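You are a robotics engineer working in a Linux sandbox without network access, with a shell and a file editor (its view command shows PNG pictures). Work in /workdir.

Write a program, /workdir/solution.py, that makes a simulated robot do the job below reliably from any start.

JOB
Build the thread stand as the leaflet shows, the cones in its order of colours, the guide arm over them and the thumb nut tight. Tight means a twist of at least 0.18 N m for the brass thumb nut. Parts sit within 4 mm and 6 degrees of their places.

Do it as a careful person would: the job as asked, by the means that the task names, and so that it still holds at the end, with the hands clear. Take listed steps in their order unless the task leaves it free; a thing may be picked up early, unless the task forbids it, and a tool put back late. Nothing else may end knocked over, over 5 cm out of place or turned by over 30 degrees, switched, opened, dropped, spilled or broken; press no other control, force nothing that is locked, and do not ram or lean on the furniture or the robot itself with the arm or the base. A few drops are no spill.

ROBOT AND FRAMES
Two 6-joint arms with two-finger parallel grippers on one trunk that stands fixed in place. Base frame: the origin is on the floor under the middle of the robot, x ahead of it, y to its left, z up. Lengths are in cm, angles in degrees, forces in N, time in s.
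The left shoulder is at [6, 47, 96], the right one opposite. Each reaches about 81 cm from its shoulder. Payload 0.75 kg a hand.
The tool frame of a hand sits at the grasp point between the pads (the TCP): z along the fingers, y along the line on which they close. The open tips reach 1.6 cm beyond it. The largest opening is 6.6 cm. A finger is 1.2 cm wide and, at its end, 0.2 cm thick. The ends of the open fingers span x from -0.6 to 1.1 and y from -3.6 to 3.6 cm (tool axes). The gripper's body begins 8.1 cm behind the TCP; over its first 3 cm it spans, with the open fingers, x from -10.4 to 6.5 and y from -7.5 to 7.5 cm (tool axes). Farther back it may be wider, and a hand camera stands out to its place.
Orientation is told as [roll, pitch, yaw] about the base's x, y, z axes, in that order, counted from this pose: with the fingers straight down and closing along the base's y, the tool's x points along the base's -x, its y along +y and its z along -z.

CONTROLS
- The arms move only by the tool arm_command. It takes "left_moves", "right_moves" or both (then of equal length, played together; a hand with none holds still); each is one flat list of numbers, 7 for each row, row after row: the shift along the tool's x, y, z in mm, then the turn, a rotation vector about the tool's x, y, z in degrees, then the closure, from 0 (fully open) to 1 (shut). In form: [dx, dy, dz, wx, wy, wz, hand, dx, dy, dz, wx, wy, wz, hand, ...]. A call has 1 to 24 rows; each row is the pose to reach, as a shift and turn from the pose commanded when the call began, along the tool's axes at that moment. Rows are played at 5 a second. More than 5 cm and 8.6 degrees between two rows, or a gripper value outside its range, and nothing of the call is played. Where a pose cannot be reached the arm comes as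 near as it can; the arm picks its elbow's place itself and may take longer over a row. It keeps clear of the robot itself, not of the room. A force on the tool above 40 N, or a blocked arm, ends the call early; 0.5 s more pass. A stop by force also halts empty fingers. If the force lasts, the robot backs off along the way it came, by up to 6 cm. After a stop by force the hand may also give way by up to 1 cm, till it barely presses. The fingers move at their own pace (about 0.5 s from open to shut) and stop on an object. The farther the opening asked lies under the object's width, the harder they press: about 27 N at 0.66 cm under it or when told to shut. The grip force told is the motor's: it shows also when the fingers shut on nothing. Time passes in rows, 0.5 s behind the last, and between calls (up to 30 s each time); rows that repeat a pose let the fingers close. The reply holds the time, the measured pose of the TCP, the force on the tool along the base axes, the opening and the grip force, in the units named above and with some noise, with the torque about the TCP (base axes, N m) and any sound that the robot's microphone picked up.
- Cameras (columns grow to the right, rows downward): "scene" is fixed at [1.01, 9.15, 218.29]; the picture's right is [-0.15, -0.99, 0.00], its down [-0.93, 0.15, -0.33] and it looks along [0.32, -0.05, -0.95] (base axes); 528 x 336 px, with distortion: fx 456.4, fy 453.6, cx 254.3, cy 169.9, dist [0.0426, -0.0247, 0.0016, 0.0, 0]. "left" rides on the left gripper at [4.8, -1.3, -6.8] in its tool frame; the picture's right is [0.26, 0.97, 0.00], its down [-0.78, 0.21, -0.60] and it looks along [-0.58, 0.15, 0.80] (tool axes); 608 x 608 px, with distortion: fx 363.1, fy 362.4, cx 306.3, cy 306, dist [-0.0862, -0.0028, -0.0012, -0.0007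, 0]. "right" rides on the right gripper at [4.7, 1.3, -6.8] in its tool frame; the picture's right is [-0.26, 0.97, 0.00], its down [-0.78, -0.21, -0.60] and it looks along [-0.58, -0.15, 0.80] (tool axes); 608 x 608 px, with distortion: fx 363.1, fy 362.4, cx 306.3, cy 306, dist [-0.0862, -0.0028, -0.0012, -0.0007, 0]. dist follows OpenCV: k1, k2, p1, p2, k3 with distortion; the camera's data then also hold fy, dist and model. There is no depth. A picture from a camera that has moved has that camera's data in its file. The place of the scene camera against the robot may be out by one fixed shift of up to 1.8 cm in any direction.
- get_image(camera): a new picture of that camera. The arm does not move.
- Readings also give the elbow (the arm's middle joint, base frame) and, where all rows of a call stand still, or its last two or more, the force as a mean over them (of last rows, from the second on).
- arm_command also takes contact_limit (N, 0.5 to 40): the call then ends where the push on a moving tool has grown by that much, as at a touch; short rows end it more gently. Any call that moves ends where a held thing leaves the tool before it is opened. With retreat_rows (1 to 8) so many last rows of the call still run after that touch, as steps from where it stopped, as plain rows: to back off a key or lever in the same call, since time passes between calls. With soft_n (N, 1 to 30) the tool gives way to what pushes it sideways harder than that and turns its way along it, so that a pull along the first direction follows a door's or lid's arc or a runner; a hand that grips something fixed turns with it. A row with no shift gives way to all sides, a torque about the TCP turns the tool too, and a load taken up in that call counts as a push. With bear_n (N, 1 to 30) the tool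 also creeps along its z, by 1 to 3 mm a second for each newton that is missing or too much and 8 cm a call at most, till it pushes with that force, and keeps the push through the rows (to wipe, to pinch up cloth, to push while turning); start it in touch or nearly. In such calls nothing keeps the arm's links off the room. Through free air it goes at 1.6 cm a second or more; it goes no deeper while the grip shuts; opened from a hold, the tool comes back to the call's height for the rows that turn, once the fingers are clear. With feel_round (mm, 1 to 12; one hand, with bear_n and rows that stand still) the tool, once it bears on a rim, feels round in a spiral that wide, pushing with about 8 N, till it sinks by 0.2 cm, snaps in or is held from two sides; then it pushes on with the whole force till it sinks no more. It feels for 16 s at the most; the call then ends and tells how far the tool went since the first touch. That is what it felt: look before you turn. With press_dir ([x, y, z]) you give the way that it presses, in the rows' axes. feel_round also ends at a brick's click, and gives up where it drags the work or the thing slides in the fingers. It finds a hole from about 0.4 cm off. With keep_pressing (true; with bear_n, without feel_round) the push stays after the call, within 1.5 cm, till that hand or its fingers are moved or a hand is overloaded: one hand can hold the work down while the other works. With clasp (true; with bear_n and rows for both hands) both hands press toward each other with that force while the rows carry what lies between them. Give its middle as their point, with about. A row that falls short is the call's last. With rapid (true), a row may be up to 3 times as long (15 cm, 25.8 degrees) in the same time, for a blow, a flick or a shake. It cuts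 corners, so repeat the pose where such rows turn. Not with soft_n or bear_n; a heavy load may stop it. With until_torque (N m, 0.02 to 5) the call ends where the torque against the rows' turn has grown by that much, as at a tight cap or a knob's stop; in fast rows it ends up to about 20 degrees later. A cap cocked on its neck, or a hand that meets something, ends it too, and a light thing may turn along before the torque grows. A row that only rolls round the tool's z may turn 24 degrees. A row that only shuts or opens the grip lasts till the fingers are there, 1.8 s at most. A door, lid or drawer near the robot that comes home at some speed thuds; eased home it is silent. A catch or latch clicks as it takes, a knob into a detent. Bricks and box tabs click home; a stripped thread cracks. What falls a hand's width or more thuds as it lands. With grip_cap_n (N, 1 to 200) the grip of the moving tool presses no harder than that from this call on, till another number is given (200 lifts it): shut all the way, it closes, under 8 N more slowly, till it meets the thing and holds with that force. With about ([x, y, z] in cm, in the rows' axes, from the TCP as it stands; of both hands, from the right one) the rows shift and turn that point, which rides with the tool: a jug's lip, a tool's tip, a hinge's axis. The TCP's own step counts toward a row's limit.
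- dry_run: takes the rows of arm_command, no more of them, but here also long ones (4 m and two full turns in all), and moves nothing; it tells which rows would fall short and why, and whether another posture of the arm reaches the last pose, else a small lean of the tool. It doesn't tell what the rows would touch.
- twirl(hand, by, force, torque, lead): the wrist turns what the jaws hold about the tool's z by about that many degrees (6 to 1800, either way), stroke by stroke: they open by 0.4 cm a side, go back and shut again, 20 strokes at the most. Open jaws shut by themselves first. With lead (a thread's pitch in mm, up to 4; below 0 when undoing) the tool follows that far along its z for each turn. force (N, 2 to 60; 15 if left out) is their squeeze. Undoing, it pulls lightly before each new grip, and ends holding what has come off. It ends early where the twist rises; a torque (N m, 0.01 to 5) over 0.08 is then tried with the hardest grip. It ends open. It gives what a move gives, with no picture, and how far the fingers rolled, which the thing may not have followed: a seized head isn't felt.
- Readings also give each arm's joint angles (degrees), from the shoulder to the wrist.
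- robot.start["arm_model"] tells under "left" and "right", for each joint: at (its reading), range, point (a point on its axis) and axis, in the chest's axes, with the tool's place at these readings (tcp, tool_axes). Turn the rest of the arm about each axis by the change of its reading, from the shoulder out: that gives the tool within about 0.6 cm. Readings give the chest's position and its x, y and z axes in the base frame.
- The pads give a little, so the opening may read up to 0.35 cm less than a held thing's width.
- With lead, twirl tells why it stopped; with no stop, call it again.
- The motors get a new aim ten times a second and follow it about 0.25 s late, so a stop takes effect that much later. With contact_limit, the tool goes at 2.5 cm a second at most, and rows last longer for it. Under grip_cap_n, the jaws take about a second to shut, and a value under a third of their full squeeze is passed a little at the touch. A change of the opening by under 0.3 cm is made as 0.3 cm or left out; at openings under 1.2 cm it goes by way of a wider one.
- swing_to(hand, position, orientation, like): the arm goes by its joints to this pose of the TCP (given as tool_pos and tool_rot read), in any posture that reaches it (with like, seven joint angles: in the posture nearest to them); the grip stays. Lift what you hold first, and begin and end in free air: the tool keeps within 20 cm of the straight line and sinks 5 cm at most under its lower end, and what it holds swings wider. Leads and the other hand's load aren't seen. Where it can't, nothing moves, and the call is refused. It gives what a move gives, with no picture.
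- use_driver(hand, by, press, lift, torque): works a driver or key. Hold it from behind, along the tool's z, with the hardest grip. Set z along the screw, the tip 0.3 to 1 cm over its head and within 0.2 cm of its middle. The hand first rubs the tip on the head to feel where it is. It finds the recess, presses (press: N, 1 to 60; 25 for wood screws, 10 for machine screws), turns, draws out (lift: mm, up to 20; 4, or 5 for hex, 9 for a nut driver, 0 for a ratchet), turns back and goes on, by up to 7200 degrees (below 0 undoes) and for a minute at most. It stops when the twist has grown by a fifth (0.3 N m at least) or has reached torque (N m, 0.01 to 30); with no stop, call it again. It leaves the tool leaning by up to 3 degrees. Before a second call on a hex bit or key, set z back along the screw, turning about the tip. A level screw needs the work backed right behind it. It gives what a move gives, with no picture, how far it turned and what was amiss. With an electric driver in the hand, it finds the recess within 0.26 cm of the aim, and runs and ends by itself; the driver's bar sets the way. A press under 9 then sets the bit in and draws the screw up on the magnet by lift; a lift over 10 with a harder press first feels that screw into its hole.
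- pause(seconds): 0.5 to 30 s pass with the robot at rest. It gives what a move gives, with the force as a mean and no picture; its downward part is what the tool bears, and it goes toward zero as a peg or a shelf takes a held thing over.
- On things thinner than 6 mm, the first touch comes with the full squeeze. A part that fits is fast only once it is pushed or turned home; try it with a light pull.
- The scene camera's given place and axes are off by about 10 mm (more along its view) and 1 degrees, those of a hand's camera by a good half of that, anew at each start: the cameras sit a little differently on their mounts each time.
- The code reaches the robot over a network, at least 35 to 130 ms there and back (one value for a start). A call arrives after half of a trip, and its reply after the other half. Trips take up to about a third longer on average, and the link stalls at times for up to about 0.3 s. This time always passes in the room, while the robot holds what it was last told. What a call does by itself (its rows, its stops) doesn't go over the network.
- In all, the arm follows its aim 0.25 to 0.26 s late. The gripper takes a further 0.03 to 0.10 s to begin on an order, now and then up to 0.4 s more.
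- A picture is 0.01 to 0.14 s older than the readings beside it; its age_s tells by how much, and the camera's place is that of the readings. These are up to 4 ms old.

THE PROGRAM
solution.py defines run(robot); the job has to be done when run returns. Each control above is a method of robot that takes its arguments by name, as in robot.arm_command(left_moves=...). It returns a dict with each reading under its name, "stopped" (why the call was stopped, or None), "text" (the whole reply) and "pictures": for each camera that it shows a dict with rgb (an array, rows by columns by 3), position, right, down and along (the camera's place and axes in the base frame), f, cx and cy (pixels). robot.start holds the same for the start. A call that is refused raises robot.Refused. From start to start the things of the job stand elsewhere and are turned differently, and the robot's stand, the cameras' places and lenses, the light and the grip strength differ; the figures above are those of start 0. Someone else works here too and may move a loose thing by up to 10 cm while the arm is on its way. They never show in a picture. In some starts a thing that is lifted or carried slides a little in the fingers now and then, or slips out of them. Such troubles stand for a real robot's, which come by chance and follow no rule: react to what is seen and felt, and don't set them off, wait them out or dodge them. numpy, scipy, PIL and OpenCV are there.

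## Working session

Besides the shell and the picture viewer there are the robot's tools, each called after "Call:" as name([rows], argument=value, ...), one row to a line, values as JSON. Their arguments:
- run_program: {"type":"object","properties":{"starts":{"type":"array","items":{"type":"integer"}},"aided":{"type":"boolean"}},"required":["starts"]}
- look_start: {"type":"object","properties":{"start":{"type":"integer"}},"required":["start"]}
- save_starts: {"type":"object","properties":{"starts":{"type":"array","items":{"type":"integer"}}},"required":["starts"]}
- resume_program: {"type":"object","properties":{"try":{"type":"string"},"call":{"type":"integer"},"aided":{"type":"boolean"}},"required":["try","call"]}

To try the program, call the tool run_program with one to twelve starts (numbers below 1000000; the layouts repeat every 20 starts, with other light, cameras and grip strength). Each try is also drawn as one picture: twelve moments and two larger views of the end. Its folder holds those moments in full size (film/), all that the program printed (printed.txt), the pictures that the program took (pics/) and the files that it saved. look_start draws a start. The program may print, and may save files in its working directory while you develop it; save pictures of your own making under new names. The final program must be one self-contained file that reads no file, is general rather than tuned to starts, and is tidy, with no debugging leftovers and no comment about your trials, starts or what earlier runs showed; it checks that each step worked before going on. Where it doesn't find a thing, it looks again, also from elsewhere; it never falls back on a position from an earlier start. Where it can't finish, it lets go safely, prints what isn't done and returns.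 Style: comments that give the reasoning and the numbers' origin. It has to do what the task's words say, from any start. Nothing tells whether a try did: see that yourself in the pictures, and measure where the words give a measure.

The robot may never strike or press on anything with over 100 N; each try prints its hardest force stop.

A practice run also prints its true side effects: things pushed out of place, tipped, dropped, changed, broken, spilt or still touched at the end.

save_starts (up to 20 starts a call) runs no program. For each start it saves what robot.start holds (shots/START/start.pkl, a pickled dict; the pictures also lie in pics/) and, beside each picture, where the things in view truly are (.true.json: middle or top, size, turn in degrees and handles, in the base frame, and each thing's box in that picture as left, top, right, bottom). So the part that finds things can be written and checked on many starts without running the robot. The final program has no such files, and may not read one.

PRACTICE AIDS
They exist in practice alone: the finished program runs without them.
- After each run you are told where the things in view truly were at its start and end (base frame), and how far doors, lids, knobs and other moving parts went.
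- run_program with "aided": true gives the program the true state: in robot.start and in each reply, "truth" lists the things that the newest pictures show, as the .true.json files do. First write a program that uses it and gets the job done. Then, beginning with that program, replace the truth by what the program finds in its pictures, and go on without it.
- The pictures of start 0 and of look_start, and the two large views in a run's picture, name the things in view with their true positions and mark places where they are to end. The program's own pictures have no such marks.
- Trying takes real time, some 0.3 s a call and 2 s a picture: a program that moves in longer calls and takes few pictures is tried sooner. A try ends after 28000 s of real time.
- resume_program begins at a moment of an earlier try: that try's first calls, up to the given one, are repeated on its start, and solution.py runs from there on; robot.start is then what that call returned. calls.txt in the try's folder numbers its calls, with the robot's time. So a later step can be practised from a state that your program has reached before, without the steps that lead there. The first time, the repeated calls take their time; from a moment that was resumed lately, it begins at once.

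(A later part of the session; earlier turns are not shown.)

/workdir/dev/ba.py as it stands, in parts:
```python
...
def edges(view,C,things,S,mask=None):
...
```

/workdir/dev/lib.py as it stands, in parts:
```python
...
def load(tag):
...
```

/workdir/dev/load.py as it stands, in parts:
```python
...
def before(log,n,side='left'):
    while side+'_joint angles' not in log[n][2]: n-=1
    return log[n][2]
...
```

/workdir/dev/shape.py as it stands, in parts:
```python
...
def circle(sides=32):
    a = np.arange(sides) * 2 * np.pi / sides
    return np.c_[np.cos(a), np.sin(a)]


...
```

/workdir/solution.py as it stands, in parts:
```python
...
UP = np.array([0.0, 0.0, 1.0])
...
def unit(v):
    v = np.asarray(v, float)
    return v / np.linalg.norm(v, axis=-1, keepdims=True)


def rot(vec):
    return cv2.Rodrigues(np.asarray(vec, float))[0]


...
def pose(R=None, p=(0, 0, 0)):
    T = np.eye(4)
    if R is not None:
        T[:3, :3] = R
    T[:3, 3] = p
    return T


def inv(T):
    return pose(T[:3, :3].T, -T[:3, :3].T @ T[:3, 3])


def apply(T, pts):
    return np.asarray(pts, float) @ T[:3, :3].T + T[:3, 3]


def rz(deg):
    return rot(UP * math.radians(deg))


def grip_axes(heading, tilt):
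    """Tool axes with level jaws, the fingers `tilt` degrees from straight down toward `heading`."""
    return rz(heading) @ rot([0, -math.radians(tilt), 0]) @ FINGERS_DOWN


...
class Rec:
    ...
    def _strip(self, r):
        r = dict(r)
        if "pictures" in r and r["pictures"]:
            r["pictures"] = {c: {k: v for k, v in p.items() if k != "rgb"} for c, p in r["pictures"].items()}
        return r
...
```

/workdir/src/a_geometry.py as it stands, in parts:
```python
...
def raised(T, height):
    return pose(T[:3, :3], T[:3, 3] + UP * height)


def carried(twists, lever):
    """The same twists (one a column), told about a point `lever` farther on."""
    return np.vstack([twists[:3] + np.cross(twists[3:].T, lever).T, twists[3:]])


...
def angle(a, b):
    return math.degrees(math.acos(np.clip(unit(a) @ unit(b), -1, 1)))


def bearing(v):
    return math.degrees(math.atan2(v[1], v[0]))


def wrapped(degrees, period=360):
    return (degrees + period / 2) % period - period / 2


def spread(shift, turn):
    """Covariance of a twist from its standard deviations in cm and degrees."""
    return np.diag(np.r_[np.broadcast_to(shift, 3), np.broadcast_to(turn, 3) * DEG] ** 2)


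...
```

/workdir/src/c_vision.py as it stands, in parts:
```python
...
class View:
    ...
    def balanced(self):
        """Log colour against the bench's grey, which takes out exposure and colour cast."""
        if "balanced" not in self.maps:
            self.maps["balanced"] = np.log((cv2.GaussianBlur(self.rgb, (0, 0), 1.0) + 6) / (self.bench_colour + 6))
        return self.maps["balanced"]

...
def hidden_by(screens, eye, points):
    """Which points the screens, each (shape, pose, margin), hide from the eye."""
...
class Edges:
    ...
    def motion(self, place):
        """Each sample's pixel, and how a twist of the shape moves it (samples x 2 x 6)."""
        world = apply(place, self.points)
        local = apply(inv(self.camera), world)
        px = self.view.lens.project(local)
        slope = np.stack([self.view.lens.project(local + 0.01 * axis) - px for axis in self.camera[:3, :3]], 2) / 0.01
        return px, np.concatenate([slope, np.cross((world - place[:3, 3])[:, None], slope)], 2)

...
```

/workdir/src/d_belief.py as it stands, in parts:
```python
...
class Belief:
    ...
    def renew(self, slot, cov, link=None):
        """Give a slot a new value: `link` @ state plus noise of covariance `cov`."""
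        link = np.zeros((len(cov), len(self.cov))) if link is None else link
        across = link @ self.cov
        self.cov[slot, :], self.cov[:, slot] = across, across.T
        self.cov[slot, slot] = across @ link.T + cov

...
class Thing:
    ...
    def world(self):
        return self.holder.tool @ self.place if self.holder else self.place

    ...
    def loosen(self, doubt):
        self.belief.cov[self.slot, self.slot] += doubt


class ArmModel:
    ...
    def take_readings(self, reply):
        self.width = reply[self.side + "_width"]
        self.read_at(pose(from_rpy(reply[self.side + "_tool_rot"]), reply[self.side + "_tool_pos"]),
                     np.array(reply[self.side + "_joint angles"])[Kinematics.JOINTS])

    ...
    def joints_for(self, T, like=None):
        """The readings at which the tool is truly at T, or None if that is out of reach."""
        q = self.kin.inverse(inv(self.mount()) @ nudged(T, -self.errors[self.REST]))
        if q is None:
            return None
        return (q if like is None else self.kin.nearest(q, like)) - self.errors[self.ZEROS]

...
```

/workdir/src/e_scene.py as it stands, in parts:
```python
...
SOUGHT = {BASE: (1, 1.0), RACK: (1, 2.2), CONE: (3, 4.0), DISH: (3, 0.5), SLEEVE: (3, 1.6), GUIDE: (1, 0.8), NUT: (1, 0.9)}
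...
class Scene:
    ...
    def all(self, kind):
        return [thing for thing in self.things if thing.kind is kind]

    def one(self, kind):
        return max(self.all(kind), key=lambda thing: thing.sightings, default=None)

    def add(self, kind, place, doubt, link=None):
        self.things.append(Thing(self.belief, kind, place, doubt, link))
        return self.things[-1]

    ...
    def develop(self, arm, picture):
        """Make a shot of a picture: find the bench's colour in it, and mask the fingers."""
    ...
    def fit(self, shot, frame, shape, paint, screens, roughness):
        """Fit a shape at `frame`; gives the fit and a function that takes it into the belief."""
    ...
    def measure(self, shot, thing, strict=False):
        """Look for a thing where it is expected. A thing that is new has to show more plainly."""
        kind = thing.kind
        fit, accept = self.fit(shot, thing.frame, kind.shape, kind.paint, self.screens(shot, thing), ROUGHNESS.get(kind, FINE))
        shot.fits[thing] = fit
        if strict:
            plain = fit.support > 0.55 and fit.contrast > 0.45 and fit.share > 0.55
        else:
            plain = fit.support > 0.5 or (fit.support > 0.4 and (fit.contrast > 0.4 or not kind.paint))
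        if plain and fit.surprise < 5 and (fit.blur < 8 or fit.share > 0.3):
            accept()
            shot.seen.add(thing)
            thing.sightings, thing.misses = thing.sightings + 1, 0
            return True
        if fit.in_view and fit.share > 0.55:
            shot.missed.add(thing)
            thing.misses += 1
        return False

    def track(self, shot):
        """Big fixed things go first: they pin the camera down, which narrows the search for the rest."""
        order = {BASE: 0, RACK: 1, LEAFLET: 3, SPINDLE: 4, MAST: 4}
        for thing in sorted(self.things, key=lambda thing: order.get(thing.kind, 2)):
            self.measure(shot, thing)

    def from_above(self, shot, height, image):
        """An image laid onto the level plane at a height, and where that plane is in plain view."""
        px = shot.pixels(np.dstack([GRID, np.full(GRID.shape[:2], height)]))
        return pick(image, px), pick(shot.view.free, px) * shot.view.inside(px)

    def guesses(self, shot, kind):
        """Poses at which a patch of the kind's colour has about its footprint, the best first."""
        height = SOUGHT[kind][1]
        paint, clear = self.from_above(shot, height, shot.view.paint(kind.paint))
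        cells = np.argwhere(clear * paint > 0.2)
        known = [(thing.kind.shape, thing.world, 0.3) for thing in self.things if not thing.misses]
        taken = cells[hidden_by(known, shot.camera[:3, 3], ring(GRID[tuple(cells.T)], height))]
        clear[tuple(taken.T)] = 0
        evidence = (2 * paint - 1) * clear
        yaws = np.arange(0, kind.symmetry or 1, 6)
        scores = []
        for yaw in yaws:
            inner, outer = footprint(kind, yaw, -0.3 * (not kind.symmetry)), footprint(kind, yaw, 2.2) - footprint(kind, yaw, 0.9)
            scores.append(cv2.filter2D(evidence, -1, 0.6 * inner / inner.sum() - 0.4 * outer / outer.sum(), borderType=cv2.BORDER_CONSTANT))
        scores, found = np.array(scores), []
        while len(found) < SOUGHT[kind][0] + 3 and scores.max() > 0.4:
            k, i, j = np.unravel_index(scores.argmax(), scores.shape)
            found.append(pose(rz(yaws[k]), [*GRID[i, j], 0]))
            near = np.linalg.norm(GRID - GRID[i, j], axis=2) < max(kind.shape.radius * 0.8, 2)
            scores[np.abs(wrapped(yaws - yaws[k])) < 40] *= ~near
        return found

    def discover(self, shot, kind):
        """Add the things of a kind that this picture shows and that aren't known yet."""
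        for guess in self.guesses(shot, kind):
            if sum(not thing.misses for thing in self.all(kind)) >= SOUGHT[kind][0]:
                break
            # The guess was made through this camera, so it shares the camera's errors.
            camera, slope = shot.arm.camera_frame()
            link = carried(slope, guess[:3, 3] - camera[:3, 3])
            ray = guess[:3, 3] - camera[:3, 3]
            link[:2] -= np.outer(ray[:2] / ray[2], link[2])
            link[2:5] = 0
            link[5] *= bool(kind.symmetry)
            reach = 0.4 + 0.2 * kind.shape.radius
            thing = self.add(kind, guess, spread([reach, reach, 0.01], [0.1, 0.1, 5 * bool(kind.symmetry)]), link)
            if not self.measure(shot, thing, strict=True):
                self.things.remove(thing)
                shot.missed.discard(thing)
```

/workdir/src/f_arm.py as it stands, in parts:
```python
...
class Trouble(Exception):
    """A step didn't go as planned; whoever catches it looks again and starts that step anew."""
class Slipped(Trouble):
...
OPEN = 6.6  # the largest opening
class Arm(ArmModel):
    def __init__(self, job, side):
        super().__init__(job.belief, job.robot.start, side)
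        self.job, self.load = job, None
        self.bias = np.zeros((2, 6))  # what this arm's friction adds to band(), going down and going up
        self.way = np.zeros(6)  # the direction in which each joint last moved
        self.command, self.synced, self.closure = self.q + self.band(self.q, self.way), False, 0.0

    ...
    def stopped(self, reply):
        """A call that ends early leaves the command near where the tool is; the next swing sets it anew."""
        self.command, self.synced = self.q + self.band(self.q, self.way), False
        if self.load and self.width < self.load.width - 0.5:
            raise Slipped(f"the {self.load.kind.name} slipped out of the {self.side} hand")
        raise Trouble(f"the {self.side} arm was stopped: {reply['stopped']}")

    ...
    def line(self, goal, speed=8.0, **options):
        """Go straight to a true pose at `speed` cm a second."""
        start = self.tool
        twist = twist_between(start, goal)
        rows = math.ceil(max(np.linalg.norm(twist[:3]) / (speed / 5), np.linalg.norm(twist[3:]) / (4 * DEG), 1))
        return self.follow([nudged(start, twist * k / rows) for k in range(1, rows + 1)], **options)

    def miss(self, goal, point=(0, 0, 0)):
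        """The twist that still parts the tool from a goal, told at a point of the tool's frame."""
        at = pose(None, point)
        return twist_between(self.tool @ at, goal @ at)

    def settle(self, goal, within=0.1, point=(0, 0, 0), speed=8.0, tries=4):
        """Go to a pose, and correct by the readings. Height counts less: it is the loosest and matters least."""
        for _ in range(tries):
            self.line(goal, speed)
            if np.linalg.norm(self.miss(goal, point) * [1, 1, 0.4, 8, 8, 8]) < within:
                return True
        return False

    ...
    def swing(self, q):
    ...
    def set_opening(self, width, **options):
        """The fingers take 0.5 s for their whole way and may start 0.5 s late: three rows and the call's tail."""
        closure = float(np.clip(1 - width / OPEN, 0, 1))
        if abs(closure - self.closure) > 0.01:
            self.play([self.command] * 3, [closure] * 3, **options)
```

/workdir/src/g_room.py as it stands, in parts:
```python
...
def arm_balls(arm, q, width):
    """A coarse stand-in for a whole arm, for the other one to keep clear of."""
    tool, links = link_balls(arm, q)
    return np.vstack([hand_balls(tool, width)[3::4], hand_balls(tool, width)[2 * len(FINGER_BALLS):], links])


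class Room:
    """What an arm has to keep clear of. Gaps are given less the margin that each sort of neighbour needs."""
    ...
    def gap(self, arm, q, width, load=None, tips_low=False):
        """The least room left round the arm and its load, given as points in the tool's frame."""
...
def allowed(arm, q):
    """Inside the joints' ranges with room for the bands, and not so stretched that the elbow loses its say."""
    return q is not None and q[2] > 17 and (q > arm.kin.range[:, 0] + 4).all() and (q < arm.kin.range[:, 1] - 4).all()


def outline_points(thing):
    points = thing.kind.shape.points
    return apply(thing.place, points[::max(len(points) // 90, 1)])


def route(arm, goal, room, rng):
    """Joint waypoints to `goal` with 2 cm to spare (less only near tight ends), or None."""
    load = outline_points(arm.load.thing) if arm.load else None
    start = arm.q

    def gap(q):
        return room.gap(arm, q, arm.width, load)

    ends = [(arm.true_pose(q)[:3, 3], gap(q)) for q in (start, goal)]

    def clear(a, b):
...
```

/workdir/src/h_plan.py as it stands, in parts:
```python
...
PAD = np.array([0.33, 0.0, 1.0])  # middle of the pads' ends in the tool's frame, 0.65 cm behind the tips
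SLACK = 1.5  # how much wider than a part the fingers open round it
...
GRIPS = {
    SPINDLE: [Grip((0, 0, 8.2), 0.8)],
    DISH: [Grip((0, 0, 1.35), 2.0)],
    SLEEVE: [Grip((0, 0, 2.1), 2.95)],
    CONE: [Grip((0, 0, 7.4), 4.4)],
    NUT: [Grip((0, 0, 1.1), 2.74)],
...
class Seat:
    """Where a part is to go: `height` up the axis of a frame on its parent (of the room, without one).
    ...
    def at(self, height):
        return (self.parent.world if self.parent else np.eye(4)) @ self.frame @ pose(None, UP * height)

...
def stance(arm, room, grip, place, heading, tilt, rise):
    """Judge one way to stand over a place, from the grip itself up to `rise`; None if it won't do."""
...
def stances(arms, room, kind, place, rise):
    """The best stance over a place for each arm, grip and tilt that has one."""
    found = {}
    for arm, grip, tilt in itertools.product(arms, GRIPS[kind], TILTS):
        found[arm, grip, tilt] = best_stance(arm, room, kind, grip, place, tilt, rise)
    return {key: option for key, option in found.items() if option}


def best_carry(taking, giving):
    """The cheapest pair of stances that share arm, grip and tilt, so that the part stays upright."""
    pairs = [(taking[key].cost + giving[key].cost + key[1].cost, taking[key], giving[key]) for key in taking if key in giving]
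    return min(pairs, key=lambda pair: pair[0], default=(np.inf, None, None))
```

```bash
cd /workdir/src && python - <<'EOF'
s=open('f_arm.py').read()
s=s.replace("self.job, self.load = job, None","self.job, self.load, self.load_width = job, None, 0.0").replace("self.width < self.load.width - 0.5","self.width < self.load_width - 0.5")
open('f_arm.py','w').write(s)
s=open('g_room.py').read()
s=s.replace("outline_points(arm.load.thing)","outline_points(arm.load)")
open('g_room.py','w').write(s)
s=open('e_scene.py').read()
s=s.rstrip()+'''

    def map_bench(self, shot):
        """Note where the picture shows bare bench: grey, and neither much lighter nor darker than the rest."""
        tone, clear = self.from_above(shot, 0.0, shot.view.balanced())
        self.bare |= (clear > 0.9) & (np.ptp(tone, axis=2) < 0.09) & (tone.mean(2) > -0.35) & (tone.mean(2) < 0.12)

    def take_in(self, shot):
        """All that is done with any picture: track what is known, and look for what is missing."""
        self.track(shot)
        for kind, (count, _) in SOUGHT.items():
            if (kind is BASE or self.all(BASE)) and sum(not thing.misses for thing in self.all(kind)) < count:
                self.discover(shot, kind)
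            if kind is BASE and self.all(BASE) and not self.all(LEAFLET):
                # The leaflet stands behind the base, facing the robot.
                place, link = self.one(BASE).frame(pose(None, [11, 0, 0]))
                leaflet = self.add(LEAFLET, place, spread([2.5, 6, 0.01], [0.1, 0.1, 2.5]), link)
                if not self.measure(shot, leaflet, strict=True):
                    self.things.remove(leaflet)
        for kind, (count, _) in SOUGHT.items():
            # Where a thing has turned up elsewhere, the one that was missed is gone from its old place.
            for thing in sorted(self.all(kind), key=lambda thing: (thing.misses, -thing.sightings))[count:]:
                self.things.remove(thing)
        if self.all(BASE):
            self.map_bench(shot)


'''
s=s.replace("plain = fit.support > 0.55 and fit.contrast > 0.45 and fit.share > 0.55","plain = fit.support > 0.55 and fit.contrast > (0.3 if kind is LEAFLET else 0.45) and fit.share > 0.55")
s=s.replace("sum(not thing.misses for thing in self.all(kind))","self.count(kind)")
s=s.replace('''    def add(self, kind''','''    def count(self, kind):
        """How many things of a kind are accounted for: seated, in a hand, or there when last looked at."""
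        return sum(bool(thing.seat or thing.holder or not thing.misses) for thing in self.all(kind))

    def add(self, kind''')
s=s.replace("key=lambda thing: (thing.misses, -thing.sightings))","key=lambda thing: (not (thing.seat or thing.holder), thing.misses))")
s=s.replace("for thing in self.things if not thing.misses]","for thing in self.things if thing.seat or thing.holder or not thing.misses]")
open('e_scene.py','w').write(s)
EOF
cat > i_job.py <<'EOF'
# ---------------------------------------------------------------------------------------------
# The robot's skills: looking, travelling, taking a part and putting it on its seat
# ---------------------------------------------------------------------------------------------

# Tool poses of the left arm (x, y, z, heading, tilt), mirrored for the right one. They are high enough to
# clear anything in the kit, cover the bench between them, and differ enough to show the joints' errors.
LOOKOUTS = [(33, 8, 34, -10, -8), (36, 10, 30, -12, 20), (28, 24, 32, -40, 5), (32, 27, 36, 5, -12), (48, 30, 35, 0, -5),
            (50, 24, 33, -85, -10)]
PARKING = (22, 34, 34, -25, 0)


def loose_in_hand(thing, grip, slide, turn):
    """The doubt of a held part: it can slide between the pads and turn about their axis, but hardly else."""
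    lever = carried(np.eye(6), -thing.place[:3, :3] @ grip.point)
    return lever @ spread([slide, 0.03 + slide / 6, slide], [0.3 + turn / 6, turn, 0.3 + turn / 6]) @ lever.T


class Hands:
    def __init__(self, robot):
        self.robot, self.belief, self.rng = robot, Belief(), np.random.default_rng(1)
        self.arms = [Arm(self, "left"), Arm(self, "right")]
        self.scene = Scene(self.belief, self.arms)

    def call(self, control, **arguments):
        reply = getattr(self.robot, control)(**arguments)
        for arm in self.arms:
            arm.take_readings(reply)
        return reply

    def other(self, arm):
        return self.arms[arm is self.arms[0]]

    def look(self, *arms):
        """All pictures are taken before any is worked on, since the joints creep meanwhile."""
        arms = [arm for arm in arms if arm]
        pictures = [self.robot.get_image(camera=arm.side)["pictures"][arm.side] for arm in arms]
        shots = [self.scene.develop(arm, picture) for arm, picture in zip(arms, pictures)]
        for shot in shots:
            self.scene.take_in(shot)
        return shots

    def sees(self, thing, *arms):
        return any(thing in shot.seen for shot in self.look(*arms))

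    def posture(self, arm, x, y, z, heading, tilt):
        side = 1 if arm.side == "left" else -1
        return arm.joints_for(pose(grip_axes(side * heading, tilt), [x, side * y, z]))

    def room_for(self, arm, but=()):
        other = self.other(arm)
        return Room(self.scene, but, arm_balls(other, other.q, other.width))

    def travel(self, arm, q, ask_for_room=True):
        if not allowed(arm, q):
            raise Trouble(f"the {arm.side} arm doesn't reach there")
        path = route(arm, q, self.room_for(arm), self.rng)
        if path is None and ask_for_room and not self.other(arm).load:
            self.park(self.other(arm), False)
            path = route(arm, q, self.room_for(arm), self.rng)
        if path is None:
            raise Trouble(f"no clear way for the {arm.side} arm")
        for waypoint in path:
            if np.abs(waypoint - arm.q).max() > 0.3 or not arm.synced:
                arm.swing(waypoint)

    def park(self, arm, ask_for_room=True):
        self.travel(arm, self.posture(arm, *PARKING), ask_for_room)

    def viewpoints(self, arm, targets, room, across=None, distances=(19, 25, 33), screens=()):
        """Postures from which the arm's camera sees the target points, the best first. Seen at a right
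        angle to the direction `across`, they show just what another camera can't tell: the depth."""
        middle, found = np.mean(targets, 0), []
        radial = bearing(middle - arm.kin.shoulder)
        for heading, dip, distance in itertools.product(radial + np.arange(-75, 76, 15), (12, 25, 40, 60), distances):
            # The camera looks 36 degrees above the fingers; the targets go 10 degrees below its axis,
            # where the fingers hide nothing.
            R = grip_axes(heading, 90 - dip - 36 + 10)
            ray = rz(bearing(R @ arm.seat[:3, 2])) @ rot([0, dip * DEG, 0])[:, 0]
            eye = middle - distance * ray
            q = arm.joints_for(pose(R, eye - R @ arm.seat[:3, 3]))
            if allowed(arm, q):
                cost = distance / 15 + abs(dip - 28) / 60 + abs(heading - radial) / 200
                cost += 0 if across is None else 2.5 * abs(ray @ unit(across))
                found.append((cost + 8 * hidden_by(screens, eye, np.array(targets)).mean(), q))
        found.sort(key=lambda option: option[0])
        return (q for _, q in found if room.gap(arm, q, OPEN) > 2)

    def look_at(self, arm, targets, skip=0, **options):
        screens = [(thing.kind.shape, thing.world, 0.2) for thing in self.scene.things
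                   if np.linalg.norm(thing.world[:2, 3] - np.mean(targets, 0)[:2]) > 1.5]
        for q in itertools.islice(self.viewpoints(arm, targets, self.room_for(arm), screens=screens, **options), skip, skip + 6):
            try:
                self.travel(arm, q)
            except Trouble:
                continue
            arm.set_opening(OPEN)
            return self.look(arm)[0]
        return None

    def post_watcher(self, thing, seat, taking, giving):
        """Put the idle arm where it sees the part meet its seat from the side, out of the working arm's way."""
        arm, watcher = giving.arm, self.other(giving.arm)
        postures = [*taking.joints[[0, -1]], *giving.joints[[0, -1]]]
        room = Room(self.scene, (), np.vstack([arm_balls(arm, q, 4.0) for q in postures]))
        tool = giving.grip.tool(seat.at(seat.entry), giving.heading, giving.tilt)
        targets = [seat.at(seat.entry + h)[:3, 3] for h in (-1.5, 0, 0.8)]
        screens = [(HAND, tool, 0.5)] + [(other.kind.shape, other.world, 0.2) for other in self.scene.things
                                         if other is not thing and other is not seat.parent and other not in seat.needs]
        across = targets[1] - apply(tool, arm.seat[:3, 3])
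        for q in itertools.islice(self.viewpoints(watcher, targets, room, across, screens=screens), 4):
            try:
                self.travel(watcher, q)
            except Trouble:
                continue
            watcher.set_opening(OPEN)
            return watcher
        self.park(watcher)
        return None

    def take(self, thing, stance, lift):
        """Come down on a part, looking again on the way in case it has been moved, grip it and lift it."""
        arm, grip, kind = stance.arm, stance.grip, thing.kind
        planned = thing.place.copy()

        def goal(height):
            turned = wrapped(bearing(thing.place[:3, 0]) - bearing(planned[:3, 0])) if kind.symmetry else 0
            return raised(grip.tool(thing.place, stance.heading + turned, stance.tilt), height)

        def check(doubt):
            if not thing.seat:
                thing.loosen(spread([doubt, doubt, 0], [0, 0, 5 * doubt * bool(kind.symmetry)]))
            if not self.sees(thing, arm) or np.linalg.norm(thing.place[:2, 3] - planned[:2, 3]) > 0.8:
                raise Trouble(f"the {kind.name} isn't where it was")

        top = approach_height(kind, grip)
        self.travel(arm, arm.joints_for(goal(top)))
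        arm.set_opening(min(grip.width + SLACK, OPEN))
        check(0.15)
        arm.line(goal(top - 2.2))
        check(0.03)
        arm.settle(goal(0), 0.15, PAD, speed=5)
        check(0.03)
        if np.linalg.norm(arm.miss(goal(0), PAD)[:3]) > 0.2:
            arm.settle(goal(0), 0.15, PAD)
        arm.set_opening(0)
        # The pads give by up to 0.35 cm.
        if not grip.width - 0.55 < arm.width < grip.width + 0.3:
            raise Trouble(f"the fingers shut to {arm.width:.1f} cm on the {kind.name}")
        held = inv(arm.tool) @ thing.place
        held[1, 3] -= apply(held, grip.point)[1]
        thing.place, thing.holder, thing.seat, arm.load, arm.load_width, arm.grip = held, arm, None, thing, arm.width, grip
        self.belief.renew(thing.slot, loose_in_hand(thing, grip, 0.1, 1.5))
        arm.line(raised(arm.tool, lift), speed=5, free=False)
        self.check_load(arm)

    def check_load(self, arm, watcher=None, slide=0.03, turn=0.4):
        """Measure how the part sits in the hand; if it has slid, search farther round."""
        thing = arm.load
        if arm.width < arm.load_width - 0.5:
            raise Slipped(f"the {thing.kind.name} slipped out of the {arm.side} hand")
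        for slide, turn in ((slide, turn), (0.3, 4), (0.7, 10)):
            thing.loosen(loose_in_hand(thing, arm.grip, slide, turn))
            shots = self.look(arm, watcher)
            if all(thing not in shot.missed for shot in shots) and any(thing in shot.seen for shot in shots):
                return
        if not any(thing in shot.seen for shot in shots):
            raise Trouble(f"the {thing.kind.name} can't be made out in the {arm.side} hand")

    def tool_over(self, seat, stance, height):
        """The tool's pose that puts the part in hand on the seat's axis, turned as the stance has it."""
        thing, target = stance.arm.load, seat.at(height)
        turned = target[:3, :3].T @ grip_axes(stance.heading, stance.tilt) @ thing.place[:3, :3]
        yaw = math.degrees(math.atan2(turned[1, 0] - turned[0, 1], turned[0, 0] + turned[1, 1]))
        if thing.kind.symmetry:
            yaw -= wrapped(yaw, thing.kind.symmetry)
        return target @ pose(rz(yaw)) @ inv(thing.place)

    def offset(self, thing, seat):
        """A part's foot in the seat's frame, and the angle between their axes."""
        relative = inv(seat.at(0)) @ thing.world
        return relative[:3, 3], angle(relative[:3, 2], UP)

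    def line_up(self, seat, stance, watcher, height, within):
        arm = stance.arm
        for _ in range(5):
            arm.settle(self.tool_over(seat, stance, height), within, arm.load.place[:3, 3], speed=4, tries=3)
            self.check_load(arm, watcher)
            foot, lean = self.offset(arm.load, seat)
            if np.linalg.norm(foot[:2]) < within and lean < 1.2:
                return

    def enter(self, seat, stance, watcher):
        """Thread the part onto its seat. The arm gives about 1 cm for 7 N, so a miss only presses lightly."""
        arm, thing = stance.arm, stance.arm.load
        depth = min(0.9, seat.entry - seat.height)
        for _ in range(6):
            self.line_up(seat, stance, watcher, seat.entry + 0.45, 0.06)
            arm.line(self.tool_over(seat, stance, seat.entry - depth), speed=2, free=False)
            self.check_load(arm, watcher, 0.1, 1)
            if self.offset(thing, seat)[0][2] < seat.entry - 0.4 * depth:
                return
            arm.line(self.tool_over(seat, stance, seat.entry + 0.9), speed=3, free=False)
        raise Trouble(f"the {thing.kind.name} won't go onto its seat")

    def let_go(self, arm, opening, doubt):
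        thing = arm.load
        arm.load = None
        arm.set_opening(min(opening, OPEN))
        place, link = thing.frame()
        thing.place, thing.holder = place, None
        self.belief.renew(thing.slot, doubt, link)

    def put(self, seat, stance, watcher):
        arm, thing = stance.arm, stance.arm.load
        self.travel(arm, arm.joints_for(self.tool_over(seat, stance, seat.entry + 2)))
        self.check_load(arm, watcher, 0.08, 1)
        if seat.parent:
            self.enter(seat, stance, watcher)
        arm.line(self.tool_over(seat, stance, seat.height - 0.2), speed=4, free=False)
        self.check_load(arm, watcher, 0.1, 1)
        self.let_go(arm, stance.grip.width + SLACK, spread([0.1, 0.1, 0.15], [1, 1, 1 * bool(thing.kind.symmetry)]))
        thing.seat = seat if seat.parent else None
        arm.line(raised(arm.tool, max(approach_height(thing.kind, stance.grip), seat.entry - seat.height + 2)), speed=8)
        self.look(arm, watcher)


EOF
cat >> h_plan.py <<'EOF'
def approach_height(kind, grip):
    """How far above its grip the hand waits, with the finger tips 2.8 cm over the part."""
    return kind.height - grip.point[2] + 3.5


EOF
cat > j_build.py <<'EOF'
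# ---------------------------------------------------------------------------------------------
# The job
# ---------------------------------------------------------------------------------------------

IN_A_HOLE = spread([0.03, 0.03, 0.03], [0.6, 0.6, 0])  # 0.3 mm of play over a hole 2.6 cm deep


class Job(Hands):
    def survey(self):
        for arm in self.arms:
            arm.line(raised(arm.tool, max(33 - arm.tool[2, 3], 0.5)))
        self.park(self.arms[1])
        for arm in self.arms:
            for lookout in LOOKOUTS:
                self.travel(arm, self.posture(arm, *lookout))
                self.look(arm)
            self.park(arm)

    def stock_rack(self):
        """The rack looks the same from both ends; the mast, which towers over one of them, tells them apart."""
        rack = self.scene.one(RACK)
        arm = min(self.arms, key=lambda arm: np.linalg.norm(rack.place[:3, 3] - arm.kin.shoulder))
        for skip in range(0, 12, 3):
            shot = self.look_at(arm, [apply(rack.place, [0, y, 11]) for y in (-7, 7)], skip, distances=(30,), across=rack.place[:3, 1])
            supports = []
            for yaw in (0, 180):
                def frame():
                    return rack.frame(pose(rz(yaw)) @ pose(None, [0, RACK_MAST, HOLE_FLOOR]))
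                supports.append(self.scene.fit(shot, frame, MAST.shape, None, self.scene.screens(shot), IN_A_HOLE)[0].support)
            if max(supports) > 0.45 and np.ptp(supports) > 0.12:
                break
        else:
            raise Trouble("the mast isn't to be seen in the rack")
        rack.place = rack.place @ pose(rz(180 * np.argmax(supports)))
        for kind, y in [(SPINDLE, y) for y in RACK_SPINDLES] + [(MAST, RACK_MAST)]:
            seat = Seat(rack, pose(None, [0, y, 0]), HOLE_FLOOR, RACK_TOP)
            place, link = rack.frame(seat.frame @ pose(None, UP * seat.height))
            thing = self.scene.add(kind, place, IN_A_HOLE + spread(0, [0, 0, 1.5 * bool(kind.symmetry)]), link)
            thing.seat = seat
            self.scene.measure(shot, thing)

    def plan(self, thing, seat):
        kind = thing.kind
        rise = max(approach_height(kind, grip) for grip in GRIPS[kind])
        taking = stances(self.arms, Room(self.scene, [thing]), kind, thing.place, rise)
        giving = stances(self.arms, Room(self.scene, [thing, *seat.needs]), kind, seat.place, max(rise, seat.entry - seat.height + 2))
        return best_carry(taking, giving)

    def carry(self, thing, seat, taking, giving):
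        watcher = self.post_watcher(thing, seat, taking, giving)
        self.take(thing, taking, 3 + (thing.seat.entry - thing.seat.height if thing.seat else 1))
        self.put(seat, giving, watcher)


EOF
cd /workdir/dev; cat > dbg.py <<'EOF'
import pickle, time, traceback, os
np.set_printoptions(precision=2, suppress=True, linewidth=200)
LOG = open("dbg.txt", "w")
def say(*a): print(*a, file=LOG, flush=True)
class Rec:
    def __init__(self, robot):
        self._r = robot; self.start = robot.start; self.Refused = robot.Refused; self.pics = 0
        self.log = [("start", {}, self._strip(robot.start))]
    def _strip(self, r):
        r = dict(r)
        if r.get("pictures"): r["pictures"] = {c: {k: v for k, v in p.items() if k != "rgb"} for c, p in r["pictures"].items()}
        return r
    def __getattr__(self, name):
        f = getattr(self._r, name)
        def call(**kw):
            try: r = f(**kw)
            except self.Refused as e:
                self.log.append((name, kw, {"refused": str(e)})); say("REFUSED", name, e); raise
            self.log.append((name, kw, self._strip(r)))
            if r.get("stopped"): say("STOPPED", r["stopped"])
            snd = [l for l in r.get("text", "").splitlines() if "sound" in l.lower() or "heard" in l.lower()]
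            if snd: say("SOUND", snd)
            return r
        return call
REC = [None]
def nth(): return len(REC[0].log) - 1
def wrap(cls, name, before=None, after=None):
    f = getattr(cls, name)
    def g(self, *a, **k):
        if before: before(self, *a, **k)
        try: r = f(self, *a, **k)
        except Trouble as e:
            if not getattr(e, "told", 0): e.told = 1; say("TROUBLE in", name, nth(), type(e).__name__, e)
            raise
        if after: after(self, r, *a, **k)
        return r
    setattr(cls, name, g)
def tag(t): return t if isinstance(t, str) else t.kind.name[:4] + str(t.slot.start // 6 - 8)
def dbg_overlay(shot):
    im = shot.view.rgb.astype(np.uint8)
    for t, f in shot.fits.items():
        if not hasattr(f, "edges"): continue
        ok = t in shot.seen or t == "fingers"
        for p, s in list(zip(f.edges.motion(f.place)[0], f.edges.support))[::2]:
            cv2.circle(im, tuple(np.round(p * 8).astype(int)), 5, ((0, 255, 0) if s > .4 else (255, 0, 0)) if ok else (0, 120, 255), -1, cv2.LINE_AA, 3)
    return np.ascontiguousarray(im[::-1, ::-1, ::-1])
SHOTS = [0]
def after_take_in(sc, r, shot):
    SHOTS[0] += 1; cv2.imwrite("o%03d.jpg" % SHOTS[0], dbg_overlay(shot), [cv2.IMWRITE_JPEG_QUALITY, 88])
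    say("    o%d %s" % (SHOTS[0], shot.arm.side[0]), " ".join("%s%s %.2f/%.2f/%.0f/%.1f" % ("+" if t in shot.seen else "-", tag(t), f.support, f.contrast, f.blur, getattr(f, "surprise", 9))
        for t, f in shot.fits.items() if t != "fingers" and f.in_view and t in sc.things and (t.holder or t in shot.missed or (t in shot.seen and f.surprise > 3.5))))
wrap(Scene, "take_in", after=after_take_in)
def state(arm):
    r = [l[2] for l in REC[0].log[-4:] if "clock" in l[2] and arm.side + "_width" in l[2]]
    r = r[-1] if r else None
    return "" if r is None else "t%.0f F%s M%s w%.2f g%.0f" % (r["clock"], r[arm.side + "_wrist_force"], r[arm.side + "_torque"], r[arm.side + "_width"], r[arm.side + "_grasp_force"])
def after_line(arm, r, goal, *a, **k):
    m = arm.miss(goal, arm.load.place[:3, 3] if arm.load else PAD); say("   #%d line %s z%.1f miss" % (nth(), arm.side[0], goal[2, 3]), m[:3], m[3:] / DEG, state(arm))
wrap(Arm, "line", after=after_line)
wrap(Arm, "swing", after=lambda arm, r, q: say("   #%d swing %s" % (nth(), arm.side[0]), np.round(q), "miss", arm.q - q))
wrap(Arm, "set_opening", after=lambda arm, r, w, **k: say("   #%d open %s %.1f" % (nth(), arm.side[0], w), state(arm)))
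def after_check(job, r, arm, *a, **k):
    t = arm.load; ax = t.place[:3, 2]
    say("   held", apply(t.place, arm.grip.point), "pitch %.1f roll %.1f" % (math.degrees(math.atan2(-ax[0], -ax[2])), math.degrees(math.asin(ax[1]))), "sd", np.sqrt(np.diag(job.belief.cov)[t.slot][:3]))
wrap(Hands, "check_load", after=after_check)
wrap(Hands, "offset", after=lambda job, r, t, s: say("   offset", r[0], "lean %.1f" % r[1], "yaw %.1f" % wrapped(bearing((inv(s.at(0)) @ t.world)[:3, 0]), t.kind.symmetry or 1e-9), "entry %.2f height %.2f" % (s.entry, s.height)))
wrap(Hands, "take", before=lambda job, t, s, *a, **k: say("TAKE #%d" % nth(), tag(t), t.place[:3, 3], s.arm.side, "tilt", s.tilt, "heading %.0f" % s.heading, "grip", s.grip.point, "cost %.1f" % s.cost, "cpu %.0f" % time.process_time()))
wrap(Hands, "put", before=lambda job, seat, s, w, *a, **k: say("PUT #%d" % nth(), seat.place[:3, 3], "heading %.0f" % s.heading, "cost %.1f" % s.cost, "watcher", bool(w)))
for _n in ("enter", "travel"): wrap(Hands, _n)
def run(robot):
    REC[0] = Rec(robot)
    try: main(REC[0])
    except Exception: say(traceback.format_exc()); print(traceback.format_exc()[-600:])
    finally:
        pickle.dump(REC[0].log, open("log.pkl", "wb")); say("END calls", nth(), "pics", SHOTS[0], "cpu %.0f" % time.process_time())
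EOF
cat > m1.py <<'EOF'
def main(robot):
    job = Job(robot); job.survey(); job.stock_rack(); sc = job.scene; base = sc.one(BASE)
    spindles = []
    for y, t in zip((PITCH, 0, -PITCH), sc.all(SPINDLE)):
        seat = Seat(base, pose(None, [0, y, 0]), HOLE_FLOOR, BOSS_TOP)
        c, a, b = job.plan(t, seat); job.carry(t, seat, a, b); job.offset(t, seat); spindles.append(t)
    sp = spindles[1]; needs = [sp]
    for kind, h in ((DISH, 2.6), (SLEEVE, 4.2), (CONE, 2.85)):
        seat = Seat(sp, np.eye(4), h, SPINDLE_TOP, list(needs))
        (c, a, b), t = min(((job.plan(t, seat), t) for t in sc.all(kind)), key=lambda o: o[0][0])
        job.carry(t, seat, a, b); job.offset(t, seat); needs.append(t)
EOF
cat > mk.sh <<'EOF'
#!/bin/bash
cat /workdir/src/*.py /workdir/dev/dbg.py /workdir/dev/$1.py > /workdir/solution.py; python -m py_compile /workdir/solution.py
EOF
chmod +x mk.sh; ./mk.sh m1
```

```text
(no output)
```

Call:
run_program(starts=[9], aided=true)

```text
start 9: the program ran to its end; ended at 378 s after 316 calls; force stops 0; side effects: none; picture: runs/007_start9/film.png
truly, at the start (base frame, cm): spindle middle [50.0, -20.0, 79.3], turned -90.0 degrees; cone dish middle [32.4, 20.4, 74.8], turned -57.0 degrees; tapered sleeve middle [36.9, 10.9, 75.6], turned 67.0 degrees; overlock cone middle [42.1, 30.5, 79.0], turned -79.0 degrees; spindle middle [50.0, -24.5, 79.3], turned -90.0 degrees; cone dish middle [42.2, 21.3, 74.8], turned -19.0 degrees; tapered sleeve middle [32.1, -2.9, 75.6], turned -77.0 degrees; overlock cone middle [52.7, 32.5, 79.0], turned 60.0 degrees; spindle middle [50.0, -29.0, 79.3], turned -90.0 degrees; cone dish middle [50.9, 20.5, 74.8], turned -90.0 degrees; tapered sleeve middle [36.0, -10.1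, 75.6], turned 17.0 degrees; overlock cone middle [30.5, 31.8, 79.0], turned -91.0 degrees; square mast middle [50.0, -34.5, 85.6], turned -90.0 degrees; thread guide arm middle [38.2, -25.5, 74.9], turned 84.0 degrees; brass thumb nut middle [29.6, 8.5, 74.7], turned -142.0 degrees; thread stand leaflet middle [64.7, 4.0, 87.3], turned -90.0 degrees
truly, at the end (base frame, cm): spindle middle [44.5, 9.5, 79.8], turned -55.0 degrees; cone dish middle [44.5, 0.0, 78.0], turned -65.0 degrees; tapered sleeve middle [36.9, 10.9, 75.6], turned 67.0 degrees; overlock cone middle [44.4, 0.0, 82.5], turned -106.0 degrees; spindle middle [44.5, 0.0, 79.8], turned -90.0 degrees; cone dish middle [42.2, 21.3, 74.8], turned -19.0 degrees; overlock cone middle [52.7, 32.5, 79.0], turned 60.0 degrees; spindle middle [44.5, -9.5, 79.8], turned -20.0 degrees; cone dish middle [50.9, 20.5, 74.8], turned -90.0 degrees; tapered sleeve middle [36.0, -10.1, 75.6], turned 17.0 degrees; overlock cone middle [30.5, 31.8, 79.0], turned -91.0 degrees; square mast middle [50.0, -34.5, 85.6], turned -90.0 degrees; thread guide arm middle [38.2, -25.5, 74.9], turned 84.0 degrees; brass thumb nut middle [29.6, 8.5, 74.7], turned -142.0 degrees; thread stand leaflet middle [64.7, 4.0, 87.3], turned -90.0 degrees
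truly, parts that move: light switch rocker turns from -7 (shut) to 7 (open) degrees: 7 at the start, 7 to 7 on the way, 7 at the end
```

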